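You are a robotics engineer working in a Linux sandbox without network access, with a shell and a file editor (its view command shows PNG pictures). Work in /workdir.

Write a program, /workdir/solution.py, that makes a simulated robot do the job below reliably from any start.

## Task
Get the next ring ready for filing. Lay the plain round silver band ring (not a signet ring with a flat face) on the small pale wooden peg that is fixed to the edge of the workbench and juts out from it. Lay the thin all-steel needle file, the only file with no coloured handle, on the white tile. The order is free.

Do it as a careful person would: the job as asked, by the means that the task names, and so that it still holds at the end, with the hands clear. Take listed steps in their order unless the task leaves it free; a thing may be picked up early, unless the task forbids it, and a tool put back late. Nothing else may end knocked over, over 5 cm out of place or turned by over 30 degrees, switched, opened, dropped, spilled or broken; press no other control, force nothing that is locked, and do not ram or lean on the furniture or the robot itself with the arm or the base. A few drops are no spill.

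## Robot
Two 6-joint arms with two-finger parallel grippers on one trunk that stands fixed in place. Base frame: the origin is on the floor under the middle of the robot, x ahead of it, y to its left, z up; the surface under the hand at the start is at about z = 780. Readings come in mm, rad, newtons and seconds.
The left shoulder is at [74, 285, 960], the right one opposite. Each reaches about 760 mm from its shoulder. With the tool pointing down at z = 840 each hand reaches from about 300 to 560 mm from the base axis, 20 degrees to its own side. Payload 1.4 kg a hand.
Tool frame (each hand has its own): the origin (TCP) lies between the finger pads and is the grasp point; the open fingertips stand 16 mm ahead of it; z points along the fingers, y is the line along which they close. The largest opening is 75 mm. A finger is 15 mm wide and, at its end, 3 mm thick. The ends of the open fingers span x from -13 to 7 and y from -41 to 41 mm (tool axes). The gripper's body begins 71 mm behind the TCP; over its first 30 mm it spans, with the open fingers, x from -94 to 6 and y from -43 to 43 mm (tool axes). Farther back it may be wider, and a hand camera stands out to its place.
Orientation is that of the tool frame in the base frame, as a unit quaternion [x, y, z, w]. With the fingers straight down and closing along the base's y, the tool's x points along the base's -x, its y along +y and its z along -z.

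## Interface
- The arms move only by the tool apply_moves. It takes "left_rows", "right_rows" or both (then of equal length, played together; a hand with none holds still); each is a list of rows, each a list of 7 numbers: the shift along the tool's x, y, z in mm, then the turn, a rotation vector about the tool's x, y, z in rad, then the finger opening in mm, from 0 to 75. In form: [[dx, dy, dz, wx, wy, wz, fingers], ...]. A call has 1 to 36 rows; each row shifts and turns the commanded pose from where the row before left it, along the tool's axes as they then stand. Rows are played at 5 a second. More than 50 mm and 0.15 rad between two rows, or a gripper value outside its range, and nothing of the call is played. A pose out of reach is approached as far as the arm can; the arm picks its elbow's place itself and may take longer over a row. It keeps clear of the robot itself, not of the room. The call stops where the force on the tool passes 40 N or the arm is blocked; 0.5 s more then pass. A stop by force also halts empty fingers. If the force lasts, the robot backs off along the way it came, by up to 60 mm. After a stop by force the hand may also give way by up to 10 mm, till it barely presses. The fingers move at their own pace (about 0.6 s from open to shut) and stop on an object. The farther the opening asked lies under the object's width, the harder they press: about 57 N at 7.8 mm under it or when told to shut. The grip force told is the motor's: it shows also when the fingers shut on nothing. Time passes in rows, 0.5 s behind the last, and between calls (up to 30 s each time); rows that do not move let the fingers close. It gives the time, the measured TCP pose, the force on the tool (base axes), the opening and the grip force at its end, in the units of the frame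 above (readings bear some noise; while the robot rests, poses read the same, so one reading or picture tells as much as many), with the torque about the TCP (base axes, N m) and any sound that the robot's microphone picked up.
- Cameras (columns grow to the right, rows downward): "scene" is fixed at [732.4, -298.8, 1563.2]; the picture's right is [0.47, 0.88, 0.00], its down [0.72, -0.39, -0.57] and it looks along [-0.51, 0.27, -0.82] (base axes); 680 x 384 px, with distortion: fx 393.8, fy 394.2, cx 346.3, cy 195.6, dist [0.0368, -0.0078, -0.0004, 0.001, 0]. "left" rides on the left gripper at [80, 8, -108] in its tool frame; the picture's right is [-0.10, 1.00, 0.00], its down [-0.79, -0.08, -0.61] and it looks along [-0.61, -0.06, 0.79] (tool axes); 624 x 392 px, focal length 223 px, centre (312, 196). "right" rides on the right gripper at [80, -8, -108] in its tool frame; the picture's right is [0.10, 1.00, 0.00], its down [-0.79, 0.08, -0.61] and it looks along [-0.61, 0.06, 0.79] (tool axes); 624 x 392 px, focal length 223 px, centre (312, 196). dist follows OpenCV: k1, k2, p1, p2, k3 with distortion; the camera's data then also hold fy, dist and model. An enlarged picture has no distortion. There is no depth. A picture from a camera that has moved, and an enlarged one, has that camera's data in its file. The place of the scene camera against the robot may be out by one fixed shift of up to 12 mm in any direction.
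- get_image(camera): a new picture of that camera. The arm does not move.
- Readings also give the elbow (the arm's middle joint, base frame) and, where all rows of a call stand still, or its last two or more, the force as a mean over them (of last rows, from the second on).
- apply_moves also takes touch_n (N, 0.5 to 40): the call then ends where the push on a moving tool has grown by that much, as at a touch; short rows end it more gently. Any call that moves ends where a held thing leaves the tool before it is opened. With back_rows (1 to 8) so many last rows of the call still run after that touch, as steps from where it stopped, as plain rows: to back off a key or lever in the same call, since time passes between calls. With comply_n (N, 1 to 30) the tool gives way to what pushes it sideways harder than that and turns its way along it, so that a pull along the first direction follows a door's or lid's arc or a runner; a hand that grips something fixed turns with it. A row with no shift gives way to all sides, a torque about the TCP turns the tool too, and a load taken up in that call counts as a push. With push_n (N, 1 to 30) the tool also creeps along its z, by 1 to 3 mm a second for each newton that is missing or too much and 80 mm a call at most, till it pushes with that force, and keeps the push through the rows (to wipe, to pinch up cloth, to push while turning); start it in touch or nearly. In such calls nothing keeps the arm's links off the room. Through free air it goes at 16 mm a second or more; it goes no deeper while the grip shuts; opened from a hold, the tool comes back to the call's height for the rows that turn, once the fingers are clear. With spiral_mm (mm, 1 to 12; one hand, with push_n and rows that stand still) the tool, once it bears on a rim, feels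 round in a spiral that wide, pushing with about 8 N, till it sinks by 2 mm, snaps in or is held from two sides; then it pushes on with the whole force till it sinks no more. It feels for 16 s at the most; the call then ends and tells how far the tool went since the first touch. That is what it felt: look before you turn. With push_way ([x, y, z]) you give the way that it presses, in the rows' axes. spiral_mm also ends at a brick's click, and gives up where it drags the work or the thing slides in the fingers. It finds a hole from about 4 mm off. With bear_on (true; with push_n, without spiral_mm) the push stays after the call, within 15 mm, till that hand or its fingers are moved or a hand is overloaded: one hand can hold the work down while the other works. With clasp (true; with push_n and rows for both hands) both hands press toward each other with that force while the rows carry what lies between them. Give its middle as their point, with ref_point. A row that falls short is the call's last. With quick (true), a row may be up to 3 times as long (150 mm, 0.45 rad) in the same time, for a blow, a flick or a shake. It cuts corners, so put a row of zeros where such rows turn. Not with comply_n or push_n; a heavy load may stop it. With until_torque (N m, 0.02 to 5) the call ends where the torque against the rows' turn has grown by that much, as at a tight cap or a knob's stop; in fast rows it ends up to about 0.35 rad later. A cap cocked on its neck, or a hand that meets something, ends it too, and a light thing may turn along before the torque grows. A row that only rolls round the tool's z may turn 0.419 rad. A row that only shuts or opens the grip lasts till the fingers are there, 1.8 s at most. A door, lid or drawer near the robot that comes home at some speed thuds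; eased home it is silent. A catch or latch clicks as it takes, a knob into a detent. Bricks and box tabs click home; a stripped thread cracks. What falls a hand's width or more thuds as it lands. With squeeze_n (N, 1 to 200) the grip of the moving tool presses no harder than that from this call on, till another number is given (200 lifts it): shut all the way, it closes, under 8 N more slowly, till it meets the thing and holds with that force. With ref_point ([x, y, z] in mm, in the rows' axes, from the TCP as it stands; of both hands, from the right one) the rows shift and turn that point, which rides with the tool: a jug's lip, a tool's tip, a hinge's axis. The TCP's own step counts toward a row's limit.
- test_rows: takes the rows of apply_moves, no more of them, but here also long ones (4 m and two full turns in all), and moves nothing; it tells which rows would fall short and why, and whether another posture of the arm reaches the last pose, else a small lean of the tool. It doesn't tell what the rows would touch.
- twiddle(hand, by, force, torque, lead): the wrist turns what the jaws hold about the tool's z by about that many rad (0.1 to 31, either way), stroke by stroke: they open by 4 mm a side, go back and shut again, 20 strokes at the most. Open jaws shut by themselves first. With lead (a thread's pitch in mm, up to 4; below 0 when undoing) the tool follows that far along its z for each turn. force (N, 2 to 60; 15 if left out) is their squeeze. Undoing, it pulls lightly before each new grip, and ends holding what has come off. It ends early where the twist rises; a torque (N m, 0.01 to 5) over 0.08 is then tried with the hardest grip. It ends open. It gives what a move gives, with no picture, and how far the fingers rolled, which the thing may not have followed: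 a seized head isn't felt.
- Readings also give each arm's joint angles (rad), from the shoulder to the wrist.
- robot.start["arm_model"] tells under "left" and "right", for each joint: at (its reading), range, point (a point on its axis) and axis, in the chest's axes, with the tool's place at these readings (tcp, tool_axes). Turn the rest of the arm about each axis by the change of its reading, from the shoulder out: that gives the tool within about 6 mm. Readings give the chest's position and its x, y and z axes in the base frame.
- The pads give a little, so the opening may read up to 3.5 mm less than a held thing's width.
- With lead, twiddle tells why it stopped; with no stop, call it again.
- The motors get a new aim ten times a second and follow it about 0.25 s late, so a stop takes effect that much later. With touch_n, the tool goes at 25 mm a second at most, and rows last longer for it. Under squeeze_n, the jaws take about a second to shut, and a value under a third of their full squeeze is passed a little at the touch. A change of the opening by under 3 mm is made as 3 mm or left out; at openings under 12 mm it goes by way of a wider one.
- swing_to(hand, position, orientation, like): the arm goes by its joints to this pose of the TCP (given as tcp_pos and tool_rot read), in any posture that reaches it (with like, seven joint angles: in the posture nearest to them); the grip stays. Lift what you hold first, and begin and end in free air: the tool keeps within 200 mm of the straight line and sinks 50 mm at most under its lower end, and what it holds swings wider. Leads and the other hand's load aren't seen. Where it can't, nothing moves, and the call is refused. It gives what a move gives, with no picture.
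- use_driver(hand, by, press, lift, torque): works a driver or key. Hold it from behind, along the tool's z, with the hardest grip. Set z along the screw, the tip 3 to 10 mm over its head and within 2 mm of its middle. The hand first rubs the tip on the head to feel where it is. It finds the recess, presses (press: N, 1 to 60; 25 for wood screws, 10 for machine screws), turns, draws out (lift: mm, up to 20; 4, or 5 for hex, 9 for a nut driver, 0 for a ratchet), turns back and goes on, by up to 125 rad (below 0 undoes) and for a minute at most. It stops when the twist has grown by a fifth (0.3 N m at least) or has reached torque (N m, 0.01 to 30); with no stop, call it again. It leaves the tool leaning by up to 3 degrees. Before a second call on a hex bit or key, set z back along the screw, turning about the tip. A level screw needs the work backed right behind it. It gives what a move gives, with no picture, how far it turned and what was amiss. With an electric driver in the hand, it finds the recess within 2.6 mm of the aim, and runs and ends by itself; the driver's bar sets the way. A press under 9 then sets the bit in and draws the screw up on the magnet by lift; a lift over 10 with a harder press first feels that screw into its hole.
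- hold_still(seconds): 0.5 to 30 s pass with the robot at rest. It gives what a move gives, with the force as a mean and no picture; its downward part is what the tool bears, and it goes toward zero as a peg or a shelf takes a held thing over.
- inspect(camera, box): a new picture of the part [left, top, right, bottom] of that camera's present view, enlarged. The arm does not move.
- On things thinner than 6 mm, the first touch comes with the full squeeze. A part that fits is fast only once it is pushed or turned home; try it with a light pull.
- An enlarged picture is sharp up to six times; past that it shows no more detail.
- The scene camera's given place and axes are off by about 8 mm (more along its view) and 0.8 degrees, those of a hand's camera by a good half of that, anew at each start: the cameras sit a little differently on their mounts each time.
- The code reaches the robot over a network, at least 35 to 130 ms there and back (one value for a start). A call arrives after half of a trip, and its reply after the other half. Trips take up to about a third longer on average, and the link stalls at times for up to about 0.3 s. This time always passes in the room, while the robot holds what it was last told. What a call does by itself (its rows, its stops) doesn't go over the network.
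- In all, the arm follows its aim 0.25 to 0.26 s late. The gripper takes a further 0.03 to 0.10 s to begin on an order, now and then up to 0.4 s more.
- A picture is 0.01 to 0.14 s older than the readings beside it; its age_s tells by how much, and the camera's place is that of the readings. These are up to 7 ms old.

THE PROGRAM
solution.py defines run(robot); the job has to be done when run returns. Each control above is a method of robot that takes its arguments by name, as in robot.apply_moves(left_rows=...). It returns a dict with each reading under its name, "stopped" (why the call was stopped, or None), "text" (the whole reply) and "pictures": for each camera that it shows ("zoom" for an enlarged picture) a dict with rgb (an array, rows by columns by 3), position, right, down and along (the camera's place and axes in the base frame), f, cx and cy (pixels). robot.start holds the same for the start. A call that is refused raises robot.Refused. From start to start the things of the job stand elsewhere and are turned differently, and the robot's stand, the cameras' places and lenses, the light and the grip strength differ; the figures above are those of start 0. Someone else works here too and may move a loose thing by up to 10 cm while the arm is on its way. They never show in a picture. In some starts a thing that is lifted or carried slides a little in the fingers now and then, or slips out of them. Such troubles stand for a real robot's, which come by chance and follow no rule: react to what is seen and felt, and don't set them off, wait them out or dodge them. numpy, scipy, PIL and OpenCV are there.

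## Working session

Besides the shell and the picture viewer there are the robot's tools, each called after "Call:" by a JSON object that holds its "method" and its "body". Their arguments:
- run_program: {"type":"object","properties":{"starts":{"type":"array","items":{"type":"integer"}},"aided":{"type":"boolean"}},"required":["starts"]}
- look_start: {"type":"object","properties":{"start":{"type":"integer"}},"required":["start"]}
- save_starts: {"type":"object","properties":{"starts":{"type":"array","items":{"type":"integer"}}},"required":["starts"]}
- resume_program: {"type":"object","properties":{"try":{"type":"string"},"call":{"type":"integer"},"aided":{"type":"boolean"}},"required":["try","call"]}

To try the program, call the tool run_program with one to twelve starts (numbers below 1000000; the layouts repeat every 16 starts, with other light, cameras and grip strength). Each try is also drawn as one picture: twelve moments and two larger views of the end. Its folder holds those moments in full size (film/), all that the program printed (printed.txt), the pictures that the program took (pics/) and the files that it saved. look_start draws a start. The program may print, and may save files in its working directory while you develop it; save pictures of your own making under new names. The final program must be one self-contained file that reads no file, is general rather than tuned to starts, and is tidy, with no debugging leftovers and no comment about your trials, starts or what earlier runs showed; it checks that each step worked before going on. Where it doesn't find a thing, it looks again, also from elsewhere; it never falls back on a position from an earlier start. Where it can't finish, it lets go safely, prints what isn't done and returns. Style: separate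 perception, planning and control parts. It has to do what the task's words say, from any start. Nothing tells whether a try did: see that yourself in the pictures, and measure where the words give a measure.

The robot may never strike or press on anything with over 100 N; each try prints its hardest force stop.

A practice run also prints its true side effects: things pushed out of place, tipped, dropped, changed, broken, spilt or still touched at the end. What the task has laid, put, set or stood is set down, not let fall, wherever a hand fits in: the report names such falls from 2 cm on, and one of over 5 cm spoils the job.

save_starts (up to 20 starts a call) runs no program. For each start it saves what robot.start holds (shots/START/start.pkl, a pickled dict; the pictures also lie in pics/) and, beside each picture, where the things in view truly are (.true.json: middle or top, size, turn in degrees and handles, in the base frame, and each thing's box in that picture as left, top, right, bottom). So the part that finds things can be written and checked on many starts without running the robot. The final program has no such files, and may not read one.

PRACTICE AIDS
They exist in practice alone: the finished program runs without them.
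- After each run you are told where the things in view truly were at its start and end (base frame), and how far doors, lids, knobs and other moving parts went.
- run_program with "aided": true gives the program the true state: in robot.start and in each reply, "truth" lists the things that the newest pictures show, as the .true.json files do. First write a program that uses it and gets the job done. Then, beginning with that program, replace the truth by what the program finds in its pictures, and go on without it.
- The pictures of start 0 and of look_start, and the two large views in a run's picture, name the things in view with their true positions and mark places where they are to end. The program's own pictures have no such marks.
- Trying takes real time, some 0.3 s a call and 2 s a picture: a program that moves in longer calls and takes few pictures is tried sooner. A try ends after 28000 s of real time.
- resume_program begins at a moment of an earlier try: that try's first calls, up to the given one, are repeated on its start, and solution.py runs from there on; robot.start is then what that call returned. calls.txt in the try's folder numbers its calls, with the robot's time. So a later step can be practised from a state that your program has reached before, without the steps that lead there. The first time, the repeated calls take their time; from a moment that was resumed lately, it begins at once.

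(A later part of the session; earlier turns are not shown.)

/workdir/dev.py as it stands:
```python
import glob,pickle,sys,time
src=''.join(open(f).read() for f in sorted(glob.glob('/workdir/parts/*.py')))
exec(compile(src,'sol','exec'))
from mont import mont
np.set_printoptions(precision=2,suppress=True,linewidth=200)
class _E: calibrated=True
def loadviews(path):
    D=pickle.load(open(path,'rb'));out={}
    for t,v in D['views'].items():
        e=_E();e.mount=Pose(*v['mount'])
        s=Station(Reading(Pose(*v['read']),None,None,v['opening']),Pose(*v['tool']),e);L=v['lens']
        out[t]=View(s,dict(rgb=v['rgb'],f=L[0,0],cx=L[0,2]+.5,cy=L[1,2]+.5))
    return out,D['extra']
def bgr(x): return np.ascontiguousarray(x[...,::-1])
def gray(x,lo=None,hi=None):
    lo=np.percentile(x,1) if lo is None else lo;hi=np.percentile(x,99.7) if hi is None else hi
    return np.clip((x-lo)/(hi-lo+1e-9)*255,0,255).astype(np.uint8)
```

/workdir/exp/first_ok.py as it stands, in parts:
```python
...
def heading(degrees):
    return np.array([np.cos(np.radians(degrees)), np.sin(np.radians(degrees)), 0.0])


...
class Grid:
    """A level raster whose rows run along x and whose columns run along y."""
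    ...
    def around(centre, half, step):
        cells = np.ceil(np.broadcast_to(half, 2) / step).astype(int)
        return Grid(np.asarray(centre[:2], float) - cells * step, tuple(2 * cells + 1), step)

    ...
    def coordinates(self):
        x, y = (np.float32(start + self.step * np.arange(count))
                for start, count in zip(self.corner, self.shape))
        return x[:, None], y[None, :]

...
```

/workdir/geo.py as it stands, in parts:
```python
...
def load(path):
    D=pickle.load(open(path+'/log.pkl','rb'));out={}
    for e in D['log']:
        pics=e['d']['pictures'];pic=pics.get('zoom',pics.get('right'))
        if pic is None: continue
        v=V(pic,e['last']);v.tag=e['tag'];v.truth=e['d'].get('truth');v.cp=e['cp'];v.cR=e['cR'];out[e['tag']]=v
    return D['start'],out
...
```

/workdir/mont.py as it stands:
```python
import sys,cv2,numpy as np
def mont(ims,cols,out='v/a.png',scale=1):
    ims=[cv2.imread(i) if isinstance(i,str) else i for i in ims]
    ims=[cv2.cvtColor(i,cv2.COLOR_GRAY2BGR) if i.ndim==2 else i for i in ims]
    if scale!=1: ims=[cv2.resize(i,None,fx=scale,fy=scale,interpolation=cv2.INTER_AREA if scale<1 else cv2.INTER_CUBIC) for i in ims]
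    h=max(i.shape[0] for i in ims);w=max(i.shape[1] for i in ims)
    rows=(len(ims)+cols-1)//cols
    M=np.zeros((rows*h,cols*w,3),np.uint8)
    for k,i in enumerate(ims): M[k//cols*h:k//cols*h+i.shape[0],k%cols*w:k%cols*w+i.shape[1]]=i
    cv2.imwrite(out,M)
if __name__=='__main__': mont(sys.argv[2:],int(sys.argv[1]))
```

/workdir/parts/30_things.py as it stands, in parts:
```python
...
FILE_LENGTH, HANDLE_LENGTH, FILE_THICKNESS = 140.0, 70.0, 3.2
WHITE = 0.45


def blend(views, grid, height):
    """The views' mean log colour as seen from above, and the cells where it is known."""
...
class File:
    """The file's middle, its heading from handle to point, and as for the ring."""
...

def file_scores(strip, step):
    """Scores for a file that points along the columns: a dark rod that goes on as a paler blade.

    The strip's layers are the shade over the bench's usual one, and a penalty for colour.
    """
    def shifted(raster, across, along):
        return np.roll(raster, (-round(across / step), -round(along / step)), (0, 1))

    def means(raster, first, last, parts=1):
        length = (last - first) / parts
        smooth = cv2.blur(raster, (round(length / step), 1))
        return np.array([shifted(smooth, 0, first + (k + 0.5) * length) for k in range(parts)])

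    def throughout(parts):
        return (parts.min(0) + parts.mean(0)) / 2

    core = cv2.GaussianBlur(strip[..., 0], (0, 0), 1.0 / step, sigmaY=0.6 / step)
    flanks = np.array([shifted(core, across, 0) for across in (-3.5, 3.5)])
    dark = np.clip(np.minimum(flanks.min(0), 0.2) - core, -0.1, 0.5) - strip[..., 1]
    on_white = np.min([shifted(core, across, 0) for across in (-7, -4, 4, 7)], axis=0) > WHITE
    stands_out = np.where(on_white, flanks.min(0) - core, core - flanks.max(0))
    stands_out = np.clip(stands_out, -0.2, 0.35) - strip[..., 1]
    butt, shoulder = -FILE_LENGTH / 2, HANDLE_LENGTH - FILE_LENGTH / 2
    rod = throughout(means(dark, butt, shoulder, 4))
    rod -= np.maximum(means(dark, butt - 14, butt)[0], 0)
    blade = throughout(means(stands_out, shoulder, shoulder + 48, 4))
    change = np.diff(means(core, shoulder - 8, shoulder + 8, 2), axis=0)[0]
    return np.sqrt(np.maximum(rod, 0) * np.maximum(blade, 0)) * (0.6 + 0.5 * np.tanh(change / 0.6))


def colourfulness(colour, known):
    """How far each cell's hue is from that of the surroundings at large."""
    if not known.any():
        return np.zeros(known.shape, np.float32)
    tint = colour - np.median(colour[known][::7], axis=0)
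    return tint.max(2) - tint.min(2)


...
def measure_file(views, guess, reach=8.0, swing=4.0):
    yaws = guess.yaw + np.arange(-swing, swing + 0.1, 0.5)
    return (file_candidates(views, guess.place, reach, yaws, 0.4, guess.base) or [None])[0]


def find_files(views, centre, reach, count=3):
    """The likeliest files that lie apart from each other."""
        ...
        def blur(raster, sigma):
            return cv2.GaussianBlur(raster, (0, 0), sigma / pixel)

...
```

View /workdir/v/a.png

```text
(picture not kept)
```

```bash
cd /workdir && for s in 2 3 4 5 6; do echo == $s; awk '/tile seen/{print; n++; if(n>=1 && "'$s'"!="6") exit; next} {print}' runs/009_start$s/log.txt | grep -v carry | cut -c1-170 | head -70; done
```

```text
== 2
[13 c11 v5] calibrated True [2.  3.4 1.7] [499, 284, 125, 370, 533, 238, 403, 304, 289, 109]
[35 c29 v11] ring guesses [(([ 235.5, -171. ]), 0, 0.35), (([ 317.5, -145. ]), 0, 0.17), (([ 205., -170.]), 0, 0.1)]
[35 c29 v11] file guesses [(([ 244.2, -113.7]), (106.0), 0.35), (([ 476. , -412.1]), (181.5), 0.16), (([ 668.4, -189.2]), (273.0), 0.1)]
[59 c39 v17] pin [ 193. -162.] 12.0 0.659 (([ 198. , -167.3]), 11.5, 724.337)
[68 c49 v23] measured Ring(place=([ 235. , -171.2]), base=(-2.0), score=0.366)
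[68 c49 v23] ring Ring(place=([ 235. , -171.2]), base=(-2.0), score=0.366)
[68 c51 v23] holds [(80, -25, 26, (4.1)), (20, -25, 42, (0.1))]
[74 c54 v25] sight ring Ring(place=([ 235.2, -171.5]), base=0.0, score=0.349) [ 0.2 -0.2]
[78 c56 v25] settled 13 [-0.1 -0.   0.6]
[78 c58 v27] sight ring Ring(place=([ 235. , -171.2]), base=0.0, score=0.372) [-0.2  0.2]
[80 c59 v27] settled 0 [-0.1 -0.1 -0.2]
[83 c60 v27] grip 20.7 [0.3 0.5 0.3]
[88 c65 v29] sight ring Ring(place=([ 197.8, -171.6]), base=(19.938), score=0.166) [-0.5 -1.8]
[100 c73 v29] touch 0.156 [ 0.1 -0.8 -0.2] 20.7
[113 c86 v35] measured Ring(place=([ 198.7, -165. ]), base=(10.0), score=0.369)
[113 c86 v35] ring Ring(place=([ 198.7, -165. ]), base=(10.0), score=0.369)
[122 c96 v41] measured File(place=([ 243.8, -113.8]), yaw=(106.0), base=0.0, score=0.412)
[122 c96 v41] file File(place=([ 243.8, -113.8]), yaw=(106.0), base=0.0, score=0.412)
[122 c98 v41] holds [((106.0), 22, 20, (0.0)), (10, 22, 24, (3.2))]
[128 c101 v43] sight file File(place=([ 245. , -113.5]), yaw=(106.0), base=0.0, score=0.100) [1.2 0.3]
[128 c101 v43] trouble it has been moved 19.7
[144 c113 v49] measured File(place=([ 243.8, -113.8]), yaw=(106.0), base=0.0, score=0.416)
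[144 c113 v49] file File(place=([ 243.8, -113.8]), yaw=(106.0), base=0.0, score=0.416)
[144 c115 v49] holds [((106.0), 22, 20, (0.0)), (10, 22, 24, (3.2))]
[150 c118 v51] sight file File(place=([ 244.9, -113.1]), yaw=(106.0), base=0.0, score=0.145) [1.  0.7]
[159 c125 v53] sight file File(place=([ 244.1, -113.4]), yaw=(105.0), base=0.0, score=0.320) [0.3 0.5]
[168 c131 v53] touch -0.149 [ 0.1 -0.1  0.1]
[171 c132 v53] grip 1.7 [-0.4 -0.8  0.1]
[180 c136 v54] tile seen None 1.7
== 3
[14 c11 v5] calibrated True [ 1.6 -0.  -7.8] [517, 333, 174, 410, 545, 269, 468, 350, 346, 143]
[36 c29 v11] ring guesses [(([ 206. , -125.5]), 0, 0.31), (([ 201. , -171.5]), 0, 0.09), (([ 314.5, -145.5]), 0, 0.08)]
[36 c29 v11] file guesses [(([ 239.6, -114.3]), (107.5), 0.33), (([ 478.3, -407.7]), (182.0), 0.19), (([370.8, 132. ]), (275.0), 0.13)]
[61 c39 v17] pin [ 190. -164.] 12.0 0.585 (([ 194.3, -169.2]), 11.5, 717.995)
[70 c49 v23] measured Ring(place=([ 205.8, -125.5]), base=(-2.0), score=0.358)
[70 c49 v23] ring Ring(place=([ 205.8, -125.5]), base=(-2.0), score=0.358)
[70 c51 v23] holds [(20, -25, 33, 0.0), (20, -25, 42, (0.1))]
[74 c54 v25] sight ring Ring(place=([ 205.8, -125.8]), base=0.0, score=0.378) [ 0.  -0.2]
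[78 c56 v25] settled 13 [-0.6  0.3  0.2]
[78 c58 v27] sight ring Ring(place=([ 205.5, -125.5]), base=0.0, score=0.378) [-0.2  0.2]
[86 c63 v27] settled 0 [0.5 0.5 0.6]
[89 c64 v27] grip 20.5 [0.4 0.4 0.7]
[93 c69 v29] sight ring Ring(place=([ 193.6, -170.2]), base=(19.663), score=0.231) [ 1.  -0.2]
[107 c78 v29] touch 1.090 [ 0.6  0.6 -1.1] 20.2
[120 c91 v35] measured Ring(place=([ 192.8, -168.9]), base=(10.0), score=0.378)
[120 c91 v35] ring Ring(place=([ 192.8, -168.9]), base=(10.0), score=0.378)
[129 c101 v41] measured File(place=([ 238.9, -113.6]), yaw=(107.0), base=0.0, score=0.344)
[129 c101 v41] file File(place=([ 238.9, -113.6]), yaw=(107.0), base=0.0, score=0.344)
[129 c103 v41] holds [((107.0), 22, 20, (0.0)), (10, 22, 24, (3.2))]
[136 c106 v43] sight file File(place=([ 275.7, -201.6]), yaw=(103.0), base=0.0, score=0.0) [ 36.7 -88. ]
[136 c106 v43] trouble it has been moved 20.0
[152 c118 v49] measured File(place=([ 274.3, -211.2]), yaw=(97.0), base=0.0, score=0.0)
[152 c118 v49] file None
[152 c118 v49] file guesses [(([243.7, -51.5]), (107.5), 0.33), (([ 359.3, -213.9]), (184.0), 0.18), (([ 311.7, -240.3]), (197.0), 0.14)]
[167 c128 v55] measured File(place=([243.2, -51.2]), yaw=(107.5), base=0.0, score=0.397)
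[167 c128 v55] file File(place=([243.2, -51.2]), yaw=(107.5), base=0.0, score=0.397)
[167 c130 v55] holds [((107.5), 22, 14, (8.9)), (10, 22, 24, (3.2))]
[174 c133 v57] sight file File(place=([243.6, -49.8]), yaw=(107.5), base=0.0, score=0.303) [0.4 1.4]
[182 c139 v59] sight file File(place=([243.7, -49.9]), yaw=(106.5), base=0.0, score=0.318) [0.4 1.4]
[193 c146 v59] touch -0.849 [-0.4 -0.1  0.8]
[195 c147 v59] grip 1.8 [-0.7 -0.5  0.7]
[205 c151 v60] tile seen None 1.8
== 4
[14 c11 v5] calibrated True [-2.4  1.2  0.3] [482, 306, 146, 403, 553, 250, 450, 309, 294, 103]
[36 c29 v11] ring guesses [(([ 230.5, -155.5]), 0, 0.33), (([ 203., -167.]), 0, 0.11), (([ 316. , -142.5]), 0, 0.09)]
[36 c29 v11] file guesses [(([ 242.4, -111.1]), (105.5), 0.39), (([ 475.5, -408.5]), (181.0), 0.18), (([ 667. , -131.5]), (86.5), 0.18)]
[62 c39 v17] pin [ 197. -163.] 12.0 0.629 (([ 196. , -164.5]), 11.5, 731.188)
[71 c49 v23] measured Ring(place=([ 230.5, -155.5]), base=(-2.0), score=0.357)
[71 c49 v23] ring Ring(place=([ 230.5, -155.5]), base=(-2.0), score=0.357)
[71 c51 v23] holds [(20, -25, 33, 0.0), (20, -25, 42, (0.3))]
[75 c54 v25] sight ring Ring(place=([ 230.2, -155.5]), base=0.0, score=0.382) [-0.2  0. ]
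[84 c59 v25] settled 13 [0.2 0.6 0.5]
[84 c61 v27] sight ring Ring(place=([ 230. , -155.5]), base=0.0, score=0.358) [-0.2  0. ]
[91 c65 v27] settled 0 [-0.   0.5  0.2]
[94 c66 v27] grip 20.7 [0.7 0.3 1. ]
[97 c71 v29] sight ring Ring(place=([ 181.9, -155.9]), base=(19.521), score=0.154) [-14.   11.2]
[109 c78 v29] touch 0.171 [-0.5 -0.6 -0.2] 20.7
[122 c91 v35] measured Ring(place=([ 204.8, -160.2]), base=(10.0), score=0.380)
[122 c91 v35] ring Ring(place=([ 204.8, -160.2]), base=(10.0), score=0.380)
[122 c93 v35] holds [(20, -25, 33, (0.9)), (20, -25, 42, (0.3))]
[126 c96 v37] sight ring Ring(place=([ 205. , -160.5]), base=11.5, score=0.385) [ 0.2 -0.2]
[130 c97 v37] settled 13 [-0.1  0.2  0.2]
[130 c99 v39] sight ring Ring(place=([ 204.3, -160.5]), base=11.5, score=0.364) [-0.8  0. ]
[138 c104 v39] settled 0 [-0.3 -0.2  0.8]
[141 c105 v39] grip 20.7 [-0.   0.8  0.1]
[144 c110 v41] sight ring Ring(place=([ 194.7, -166.2]), base=(19.465), score=0.164) [-0.8  0.8]
[160 c120 v41] touch -0.648 [ 0.5 -0.1  0.6] 20.7
[174 c133 v47] measured Ring(place=([ 195.3, -164. ]), base=(10.0), score=0.368)
[174 c133 v47] ring Ring(place=([ 195.3, -164. ]), base=(10.0), score=0.368)
[184 c143 v53] measured File(place=([ 242.2, -110.4]), yaw=(105.5), base=0.0, score=0.384)
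[184 c143 v53] file File(place=([ 242.2, -110.4]), yaw=(105.5), base=0.0, score=0.384)
[184 c145 v53] holds [((105.5), 22, 20, (0.0)), (10, 22, 24, (3.2))]
[190 c148 v55] sight file File(place=([ 242.4, -109.9]), yaw=(105.0), base=0.0, score=0.345) [0.3 0.5]
[194 c151 v57] sight file File(place=([ 242.1, -110. ]), yaw=(105.0), base=0.0, score=0.337) [-0.1  0.4]
[204 c157 v57] touch -1.064 [-0.9 -0.4  1.1]
[207 c158 v57] grip 2.0 [-1.5 -1.   1.1]
[216 c162 v58] tile seen None 2.0
== 5
[13 c11 v5] calibrated True [ 5.   0.8 -8.5] [383, 288, 158, 345, 453, 224, 391, 301, 305, 128]
[35 c29 v11] ring guesses [(([ 207. , -141.5]), 0, 0.32), (([ 201.5, -167. ]), 0, 0.11), (([ 185.5, -163. ]), 0, 0.08)]
[35 c29 v11] file guesses [(([ 240.7, -111.2]), (106.0), 0.36), (([ 475.8, -407. ]), (181.0), 0.18), (([ 320.6, -243.4]), (-0.5), 0.11)]
[59 c39 v17] pin [ 188. -160.] 12.0 0.551 (([ 194.9, -164.6]), 11.5, 727.500)
[68 c49 v23] measured Ring(place=([ 207. , -141.2]), base=(-2.0), score=0.372)
[68 c49 v23] ring Ring(place=([ 207. , -141.2]), base=(-2.0), score=0.372)
[68 c82 v23] holds [(50, -25, 33, (2.7)), (-10, -25, 34, (7.3))]
[74 c85 v25] sight ring Ring(place=([ 207. , -141.5]), base=0.0, score=0.383) [ 0.  -0.2]
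[83 c90 v25] settled 13 [ 0.4 -0.4  1. ]
[83 c92 v27] sight ring Ring(place=([ 206.8, -141.8]), base=0.0, score=0.389) [-0.2 -0.2]
[90 c97 v27] settled 0 [ 0.7 -0.1  0.8]
[93 c98 v27] grip 20.5 [-0.9  0.8  0.7]
[98 c103 v29] sight ring Ring(place=([ 193.6, -167.7]), base=(37.395), score=0.255) [-0.2 -1. ]
[113 c113 v29] touch 0.190 [-0.1 -0.1 -0.2] 20.5
[127 c126 v35] measured Ring(place=([ 194.6, -163.8]), base=(10.0), score=0.374)
[127 c126 v35] ring Ring(place=([ 194.6, -163.8]), base=(10.0), score=0.374)
[135 c136 v41] measured File(place=([ 240.8, -109.9]), yaw=(106.0), base=0.0, score=0.384)
[135 c136 v41] file File(place=([ 240.8, -109.9]), yaw=(106.0), base=0.0, score=0.384)
[135 c138 v41] holds [((106.0), 22, 20, (0.0)), (10, 22, 24, (3.2))]
[142 c141 v43] sight file File(place=([ 241.7, -110.1]), yaw=(106.0), base=0.0, score=0.117) [ 0.9 -0.2]
[142 c141 v43] trouble it has been moved 20.1
[157 c153 v49] measured File(place=([ 240.8, -109.9]), yaw=(106.0), base=0.0, score=0.383)
[157 c153 v49] file File(place=([ 240.8, -109.9]), yaw=(106.0), base=0.0, score=0.383)
[157 c155 v49] holds [((106.0), 22, 20, (0.0)), (10, 22, 24, (3.2))]
[164 c158 v51] sight file File(place=([ 241.3, -109. ]), yaw=(106.0), base=0.0, score=0.138) [0.5 1. ]
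[164 c158 v51] trouble it has been moved 19.8
[179 c170 v57] measured File(place=([ 240.8, -109.9]), yaw=(106.0), base=0.0, score=0.383)
[179 c170 v57] file File(place=([ 240.8, -109.9]), yaw=(106.0), base=0.0, score=0.383)
[179 c172 v57] holds [((106.0), 22, 20, (0.0)), (10, 22, 24, (3.2))]
[186 c175 v59] sight file File(place=([ 241.2, -108.6]), yaw=(105.5), base=0.0, score=0.132) [0.5 1.4]
[186 c175 v59] trouble it has been moved 20.1
[202 c187 v65] measured File(place=([ 240.8, -109.9]), yaw=(106.0), base=0.0, score=0.371)
[202 c187 v65] file File(place=([ 240.8, -109.9]), yaw=(106.0), base=0.0, score=0.371)
[202 c189 v65] holds [((106.0), 22, 20, (0.0)), (10, 22, 24, (3.2))]
[208 c192 v67] sight file File(place=([ 241.9, -109.6]), yaw=(106.0), base=0.0, score=0.122) [1.2 0.3]
[208 c192 v67] trouble it has been moved 19.8
[224 c204 v73] measured File(place=([ 240.7, -109.6]), yaw=(106.0), base=0.0, score=0.368)
[224 c204 v73] file File(place=([ 240.7, -109.6]), yaw=(106.0), base=0.0, score=0.368)
[224 c206 v73] holds [((106.0), 22, 20, (0.0)), (10, 22, 24, (3.2))]
[231 c209 v75] sight file File(place=([ 241.8, -109.2]), yaw=(106.0), base=0.0, score=0.140) [1.2 0.3]
[236 c213 v77] sight file File(place=([ 241.2, -109.8]), yaw=(105.0), base=0.0, score=0.296) [ 0.5 -0.3]
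[244 c218 v77] touch -0.245 [0.2 0.2 0.2]
[247 c219 v77] grip 1.9 [-0.8 -1.3  0.3]
[256 c223 v78] tile seen None 1.9
== 6
[13 c11 v5] calibrated True [-3.9 -3.  -0.8] [506, 295, 94, 390, 532, 182, 477, 237, 322, 82]
[34 c29 v11] ring guesses [(([ 234. , -137.5]), 0, 0.36), (([ 204. , -171.5]), 0, 0.11), (([ 317. , -145.5]), 0, 0.1)]
[34 c29 v11] file guesses [(([ 242.5, -115.1]), (107.0), 0.34), (([ 477.5, -409.1]), (182.0), 0.18), (([ 465.3, -248.3]), (274.5), 0.12)]
[59 c39 v17] pin [ 197. -167.] 12.0 0.621 (([ 196.9, -168.9]), 11.5, 717.990)
[68 c49 v23] measured Ring(place=([ 233.8, -137.2]), base=(-2.0), score=0.373)
[68 c49 v23] ring Ring(place=([ 233.8, -137.2]), base=(-2.0), score=0.373)
[68 c51 v23] holds [(20, -25, 33, (0.9)), (20, -25, 42, (0.3))]
[72 c54 v25] sight ring Ring(place=([ 233.8, -137.5]), base=0.0, score=0.386) [ 0.  -0.2]
[80 c59 v25] settled 13 [0.9 1.4 1.8]
[80 c61 v27] sight ring Ring(place=([ 233.5, -137.5]), base=0.0, score=0.383) [-0.2  0. ]
[86 c64 v27] settled 0 [ 0.  -0.1 -0.1]
[88 c65 v27] grip 20.3 [0.7 0.2 1. ]
[92 c70 v29] sight ring Ring(place=([ 197.2, -171.9]), base=(19.290), score=0.282) [ 0.  -1.2]
[104 c78 v29] touch 0.124 [ 0.1  0.2 -0.1] 20.3
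[117 c91 v35] measured Ring(place=([ 194.9, -168.7]), base=(10.0), score=0.381)
[117 c91 v35] ring Ring(place=([ 194.9, -168.7]), base=(10.0), score=0.381)
[126 c101 v41] measured File(place=([ 242.3, -114.3]), yaw=(106.5), base=0.0, score=0.383)
[126 c101 v41] file File(place=([ 242.3, -114.3]), yaw=(106.5), base=0.0, score=0.383)
[126 c103 v41] holds [((106.5), 22, 20, (0.0)), (10, 22, 24, (3.2))]
[132 c106 v43] sight file File(place=([ 242.5, -113.4]), yaw=(105.5), base=0.0, score=0.345) [0.2 0.9]
[139 c111 v45] sight file File(place=([ 242.1, -113.5]), yaw=(105.5), base=0.0, score=0.348) [-0.2  0.8]
[150 c118 v45] touch -0.123 [1.4 0.4 0.1]
[152 c119 v45] grip 1.8 [ 0.3 -1.6  0.2]
[161 c123 v46] tile seen (([ 576. , -105.8]), 3062.0) 1.8
[173 c130 v46] touch 0.633 [-1.  -0.5 -0.6] 1.8
[185 c143 v52] tile [581.7 -92.5] 5316.999
[185 c143 v52] measured File(place=([589.3, -89.8]), yaw=(8.5), base=0.0, score=0.051)
[185 c143 v52] file None
[185 c143 v52] file guesses [(([597.4, -89.1]), (9.0), 0.1), (([ 668. , -127.6]), (87.5), 0.06), (([662.3,   1.5]), (267.0), 0.04)]
[228 c173 v62] file guesses [(([ 479.7, -409.4]), (182.0), 0.18), (([579.8, -90.5]), (9.5), 0.15), (([ 465.4, -248.7]), (274.5), 0.13)]
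[245 c183 v68] measured File(place=([ 480.5, -405.8]), yaw=(180.0), base=0.0, score=0.084)
[245 c183 v68] file None
[257 c193 v74] tile [580.7 -92.5] 5290.499
[257 c193 v74] measured File(place=([594.6, -89.4]), yaw=(9.0), base=0.0, score=0.072)
[257 c193 v74] file None
[277 c208 v79] file guesses [(([ 465.3, -247.7]), (274.5), 0.14), (([ 478. , -408.2]), (182.5), 0.12), (([ 295.8, -250.6]), (180.0), 0.11)]
[277 c208 v79] Traceback (most recent call last):
  File "solution.py", line 1674, in run
    try: _run(r)
         ~~~~^^^
  File "solution.py", line 1645, in run
    errand.do()
    ~~~~~~~~~^^
  File "solution.py", line 1461, in do
    close = self.locate()
  File "solution.py", line 1635, in locate
    return super().locate()
           ~~~~~~~~~~~~~~^^
  File "solution.py", line 1417, in locate
    raise Trouble("it wasn't found")
<run_path>.Trouble: it wasn't found

[277 c208 v79] cpu 89.540
```

```bash
cd /workdir && cat > t23.py <<'E'
from dev import *
ims=[]
for s,ks in [(2,[42,50]),(5,[42,50]),(6,[42]),(3,[42]),(4,[28,40]),(2,[28]),(6,[47,49,51])]:
    D=pickle.load(open(f'runs/009_start{s}/small.pkl','rb'))['views']
    for k in ks: ims.append(bgr(D[k]['rgb']))
mont(ims,3,'v/a.png',0.9)
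E
python3 t23.py
```

```text
(no output)
```

View /workdir/v/a.png

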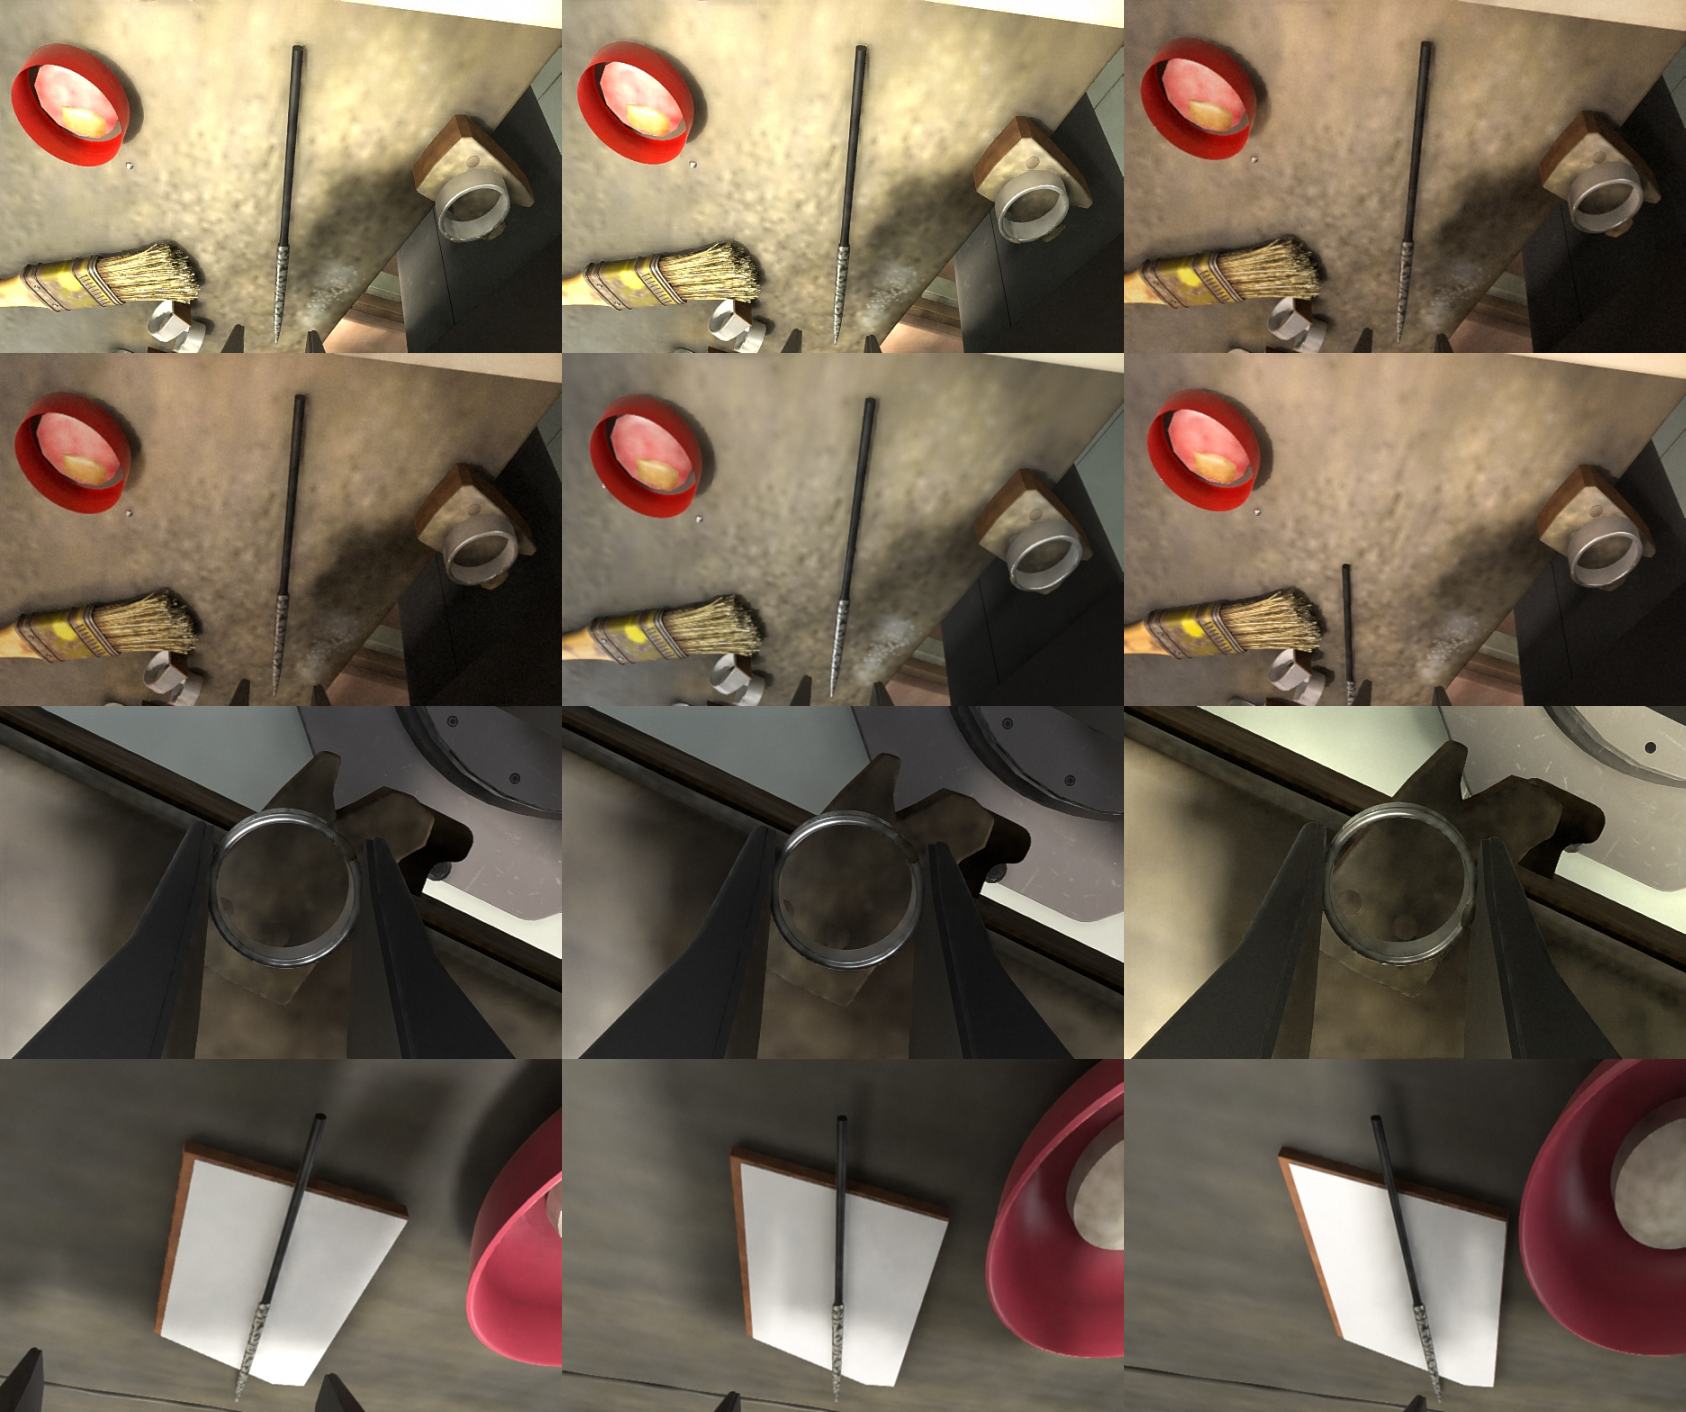

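```bash
cd /workdir && grep -h '!!' runs/009_start*/log.txt | cut -c1-250 | head; grep -c trouble runs/009_start*/log.txt; grep -h trouble runs/009_start*/log.txt | sed 's/.*\] //; s/ [0-9.]*$//' | sort | uniq -c; for s in 1 2 3 4 5 6; do rm runs/009_start$s/views.pkl; mv runs/009_start$s/small.pkl runs/009_start$s/views.pkl; done; cat runs/008_start0/log.txt | cut -c1-150 | tail -22; df -h . | tail -1
```

```text
runs/009_start1/log.txt:8
runs/009_start2/log.txt:8
runs/009_start3/log.txt:8
runs/009_start4/log.txt:8
runs/009_start5/log.txt:8
runs/009_start6/log.txt:0
      9 trouble it has been moved
     31 trouble the tile has been moved
[63 c49 v23] ring Ring(place=([ 236.8, -161.8]), top=(7.0), score=0.361)
[63 c51 v23] holds [(20, -25, 33, (0.4)), (20, -25, 42, (1.0))]
[66 c54 v25] sight ring Ring(place=([ 236.8, -161.8]), top=(7.0), score=0.383) [0. 0.]
[69 c55 v25] settled 13 [ 0.   0.5 -0. ]
[69 c57 v27] sight ring Ring(place=([ 236.5, -161.8]), top=(7.0), score=0.361) [-0.2  0. ]
[78 c62 v27] settled 0 [0.3 0.3 1.1]
[80 c63 v27] grip 20.6 [ 0.6 -0.2  1. ]
[80 c64 v27] carry [([ 239.6, -160.2,  816.2]), ([ 239.6, -160.2,  816.2]), ([ 223.4, -165.5,  816.2]), ([ 223.4, -165.5,  816.2])]
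[85 c69 v29] sight ring Ring(place=([ 197.4, -168. ]), top=(28.436), score=0.195) [-0.2 -0.5]
[94 c75 v29] touch -0.021 [1.2 0.6 0. ] [-2.9 -1.5  3.3]
[107 c88 v35] ring Ring(place=([ 195.4, -167.6]), top=(18.5), score=0.364)
[115 c98 v41] file File(place=([ 243.4, -112.5]), yaw=(106.0), score=0.374)
[115 c100 v41] holds [((106.0), 22, 20, (1.4)), (-10, 22, 24, (99.8))]
[121 c103 v43] sight file File(place=([ 243.6, -111.6]), yaw=(105.0), score=0.318) [0.2 0.9]
[129 c109 v45] sight file File(place=([ 243., -111.]), yaw=(105.0), score=0.324) [-0.4  1.5]
[137 c114 v45] touch 0.310 [-0.2 -0.2 -0.3] [ 0.4 -0.5  8. ]
[140 c115 v45] grip 1.8 [-0.8 -0.7 -0.5]
[140 c116 v45] carry [([ 248.2, -125.9,  842.7]), ([ 248.2, -125.9,  842.7]), ([564.4, -89.7, 842.7]), ([564.4, -89.7, 842.7])]
[148 c120 v47] over tile 1.8
[161 c128 v47] touch 1.074 [-1.  -0.2 -1.1] [7.4 3.9 4.1]
[174 c141 v53] file File(place=([591.8, -94.9]), yaw=(-10.0), score=0.270)
[174 c141 v53] cpu 41.195
/dev/vda        252G  3.1G   79G   4% /
```

```bash
cd /workdir && cat > cases.py <<'E'
from dev import *
import re,os
def file_cases():
    """(name, views, File truth)"""
    out=[]
    for s in range(1,7):
        V,ex=loadviews(f'runs/009_start{s}/views.pkl')
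        lines=open(f'runs/009_start{s}/log.txt').read().split('\n')
        last=None
        for l in lines:
            m=re.search(r'v(\d+)\] (measured|sight file) File\(place=\(\[ *([-\d.]+) *, *([-\d.]+) *\]\), yaw=\(([-\d.]+)\), base=0.0, score=([\d.]+)',l)
            if not m: continue
            k=int(m.group(1));f=File(np.array([float(m.group(3)),float(m.group(4))]),float(m.group(5)),0.,float(m.group(6)))
            if k>70: break
            if m.group(2)=='measured':
                if f.score>0.3:
                    if last is None: out.append((f's{s} sweep',[V[i] for i in range(11)],f))
                    last=f;out.append((f's{s} close{k}',[V[k-5],V[k-3],V[k-1]],f))
            elif f.score>0: out.append((f's{s} sight{k}',[V[k-1]],last))
        if s==6:
            t=File(np.array([577.,-92.]),9.,6.)
            out.append(('s6 tile',[V[47],V[49],V[51]],t))
            for k in (47,49,51): out.append((f's6 tile{k}',[V[k]],t))
    V,ex=loadviews('runs/008_start0/views.pkl')
    out.append(('s0 tile',[V[48],V[50],V[52]],File(np.array([581.,-93.]),-10.,6.)))
    return out
E
cat > t24.py <<'E'
from cases import *
ims=[]
for name,views,f in file_cases():
    g=Grid.around(f.place,100,0.4)
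    colour,known=blend(views,g,f.base+1.6)
    fr=Grid.around((0,0),(10,90),0.4);ac,al=fr.coordinates();c,s,_=heading(f.yaw).astype(np.float32)
    dx,dy=al*c-ac*s,al*s+ac*c
    sh=colour.mean(2);sh=sh-np.median(sh[known])
    st=cv2.remap(sh,dy/0.4+int(g.shape[1])//2,dx/0.4+int(g.shape[0])//2,cv2.INTER_LINEAR)
    im=cv2.cvtColor(gray(st,-1.2,1.0),cv2.COLOR_GRAY2BGR);cv2.putText(im,name,(2,10),0,0.35,(0,255,255));ims.append(im)
mont(ims,3,'v/a.png',1.2)
E
python3 t24.py
```

```text
(no output)
```

View /workdir/v/a.png

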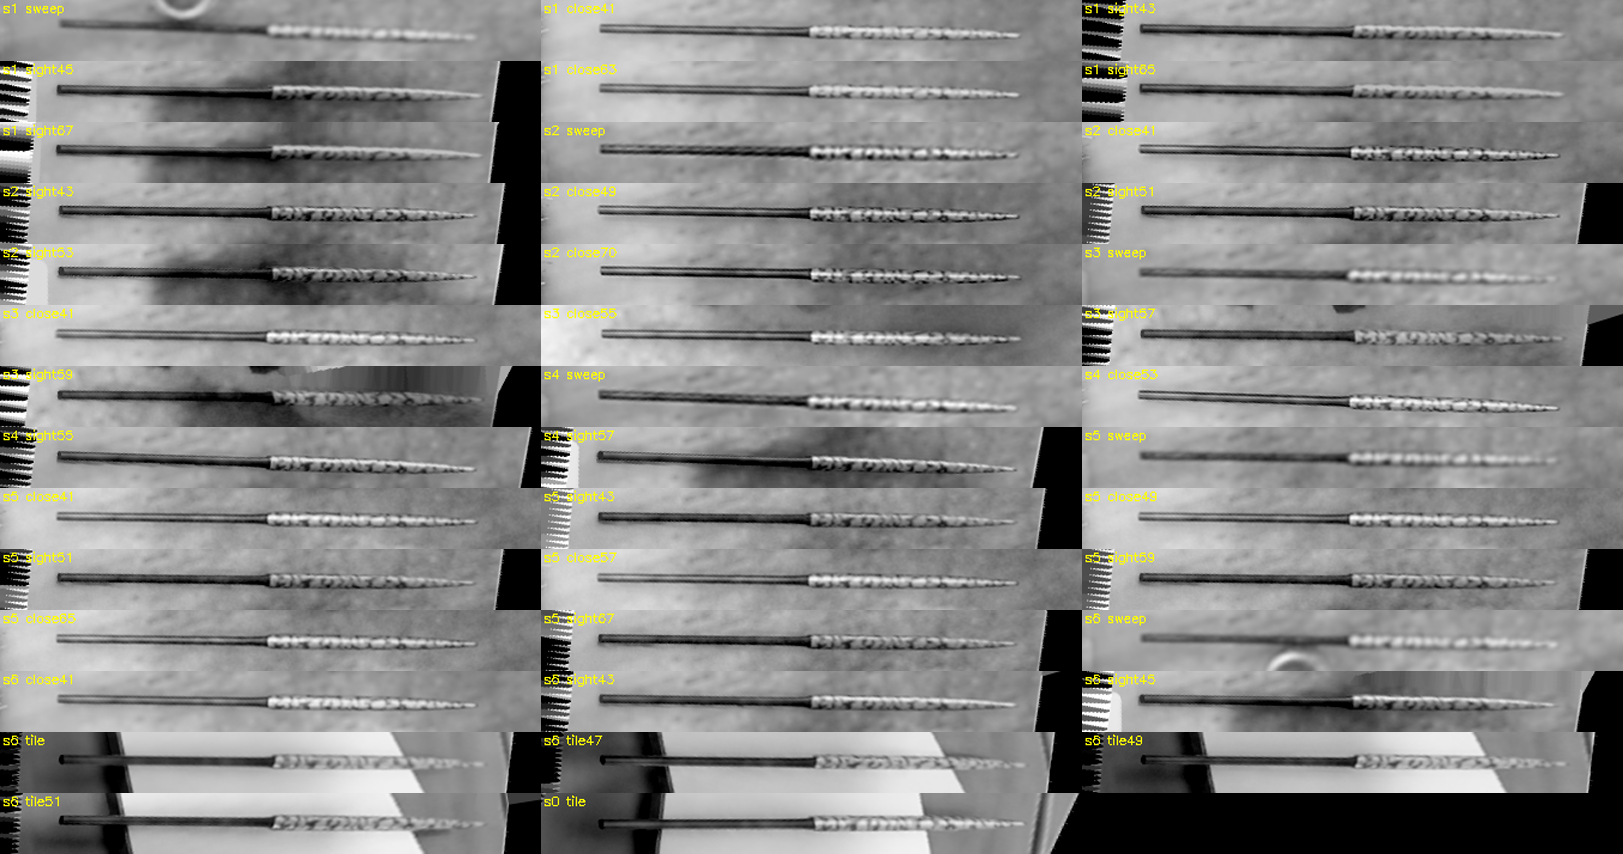

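```bash
cd /workdir && python3 - <<'E'
import re
p='parts/30_things.py';s=open(p).read()
a=s.index('def file_scores');b=s.index('def colourfulness')
new='''def file_scores(strip, step):
    """Scores for a file that points along the columns: a dark rod that goes on as a mottled blade.

    The strip's layers are the shade over the bench's usual one, and a penalty for colour.
    """
    def shifted(raster, across, along):
        return np.roll(raster, (-round(across / step), -round(along / step)), (0, 1))

    def blurred(raster, across, along):
        return cv2.GaussianBlur(raster, (0, 0), along / step, sigmaY=across / step)

    def flanks(raster):
        return np.array([shifted(raster, across, 0) for across in (-3.5, 3.5)])

    def means(raster, first, last, parts=1):
        length = (last - first) / parts
        smooth = cv2.blur(raster, (round(length / step), 1))
        return np.array([shifted(smooth, 0, first + (k + 0.5) * length) for k in range(parts)])

    def throughout(parts):
        return (parts.min(0) + parts.mean(0)) / 2

    shade, coloured = strip[..., 0], strip[..., 1]
    core = blurred(shade, 0.6, 1.0)
    dark = np.clip(np.minimum(flanks(core).min(0), 0.2) - core, -0.1, 0.5) - coloured
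    rough = blurred(np.abs(blurred(shade, 0.3, 0.4) - blurred(shade, 0.3, 2.5)), 0.8, 1.0)
    mottled = np.clip(MOTTLE * (rough - flanks(rough).max(0)), -0.1, 0.4)
    pale = np.clip(core - flanks(core).max(0), -0.1, 0.35)
    butt, shoulder = -FILE_LENGTH / 2, HANDLE_LENGTH - FILE_LENGTH / 2
    rod = throughout(means(dark, butt, shoulder, 3))
    rod -= np.maximum(means(dark, butt - 14, butt)[0], 0)
    blade = throughout(means((np.maximum(pale, mottled) + mottled) / 2 - coloured, shoulder, shoulder + 48, 4))
    change = np.diff(means(core, shoulder - 8, shoulder + 8, 2), axis=0)[0]
    return np.sqrt(np.maximum(rod, 0) * np.maximum(blade, 0)) * (0.6 + 0.5 * np.tanh(change / 0.6))


'''
s=s[:a]+new+s[b:]
s=s.replace("WHITE = 0.45\n","WHITE = 0.45\nMOTTLE=5\n")
open(p,'w').write(s)
E
cat > t25.py <<'E'
from cases import *
C=file_cases()
seen=set()
for name,views,f in C:
    if 'sweep' in name:
        t=time.process_time();r=find_files(views,(400,-170),330,4)
        print(name,[(np.round(x.place).tolist(),float(x.yaw),round(x.score,2)) for x in r],round(time.process_time()-t,1))
    else:
        r=measure_file(views,f,15,6);d=r.place-f.place
        print(name,'%.2f'%r.score,'along %.1f across %.1f yaw %.1f'%(d@heading(f.yaw)[:2],d@heading(f.yaw+90)[:2],r.yaw),end=' | ' if 'sight' in name else '\n')
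E
python3 t25.py
```

```text
s1 sweep [([242.0, -111.0], 106.0, 0.34), ([464.0, -248.0], 273.5, 0.17), ([375.0, -34.0], 91.0, 0.16), ([377.0, -5.0], 271.0, 0.16)] 6.8
s1 close41 0.36 along 0.4 across 0.8 yaw 105.0
s1 sight43 0.37 along -0.0 across 0.8 yaw 105.0 | s1 sight45 0.37 along 0.4 across 0.8 yaw 104.5 | s1 close63 0.36 along 0.0 across 0.0 yaw 102.5
s1 sight65 0.37 along -0.0 across 0.4 yaw 103.5 | s1 sight67 0.36 along 1.2 across 0.8 yaw 102.5 | s2 sweep [([244.0, -114.0], 106.5, 0.45), ([377.0, -34.0], 88.0, 0.2), ([466.0, -250.0], 273.5, 0.19), ([375.0, -212.0], 267.5, 0.17)] 6.8
s2 close41 0.45 along -0.4 across -0.0 yaw 106.0
s2 sight43 0.44 along 0.4 across 0.0 yaw 106.5 | s2 close49 0.45 along -0.4 across -0.0 yaw 106.0
s2 sight51 0.44 along 0.4 across 0.0 yaw 106.0 | s2 sight53 0.42 along 0.4 across 0.0 yaw 106.0 | s2 close70 0.45 along -0.0 across 0.4 yaw 106.0
s3 sweep [([239.0, -114.0], 107.5, 0.39), ([463.0, -247.0], 275.0, 0.18), ([371.0, -32.0], 92.0, 0.16), ([370.0, -6.0], 269.0, 0.15)] 7.1
s3 close41 0.38 along -0.4 across 0.4 yaw 107.0
s3 close55 0.41 along 0.4 across 1.2 yaw 108.0
s3 sight57 0.44 along 0.8 across 0.4 yaw 109.0 | s3 sight59 0.42 along 0.4 across 0.4 yaw 108.0 | s4 sweep [([241.0, -112.0], 106.5, 0.43), ([373.0, -4.0], 271.5, 0.17), ([374.0, -29.0], 91.0, 0.17), ([476.0, -406.0], 181.5, 0.16)] 7.2
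s4 close53 0.42 along -0.8 across 1.6 yaw 106.5
s4 sight55 0.43 along -0.1 across 2.0 yaw 107.0 | s4 sight57 0.42 along -0.0 across 2.0 yaw 106.5 | s5 sweep [([241.0, -111.0], 106.5, 0.39), ([374.0, -32.0], 88.5, 0.19), ([463.0, -248.0], 273.5, 0.18), ([377.0, 107.0], 86.0, 0.13)] 7.4
s5 close41 0.40 along -0.0 across 0.4 yaw 106.0
s5 sight43 0.41 along -0.0 across 0.4 yaw 106.5 | s5 close49 0.40 along -0.0 across 0.4 yaw 106.0
s5 sight51 0.41 along -0.0 across 0.4 yaw 106.0 | s5 close57 0.40 along -0.0 across 0.4 yaw 106.0
s5 sight59 0.41 along -0.0 across 0.4 yaw 106.5 | s5 close65 0.40 along -0.0 across 0.4 yaw 106.0
s5 sight67 0.41 along -0.0 across 0.4 yaw 106.5 | s6 sweep [([242.0, -115.0], 107.0, 0.38), ([374.0, -34.0], 89.0, 0.2), ([465.0, -250.0], 274.5, 0.19), ([374.0, -6.0], 268.5, 0.17)] 7.4
s6 close41 0.41 along -0.0 across 0.4 yaw 106.5
s6 sight43 0.39 along -0.4 across 0.4 yaw 107.5 | s6 sight45 0.39 along 0.4 across 0.8 yaw 106.5 | s6 tile 0.19 along -1.6 across -0.4 yaw 10.0
s6 tile47 0.22 along -1.6 across -0.4 yaw 10.5
s6 tile49 0.17 along -0.8 across -0.4 yaw 10.0
s6 tile51 0.21 along -0.8 across -0.4 yaw 9.0
s0 tile 0.23 along -0.4 across -0.4 yaw -9.5
```

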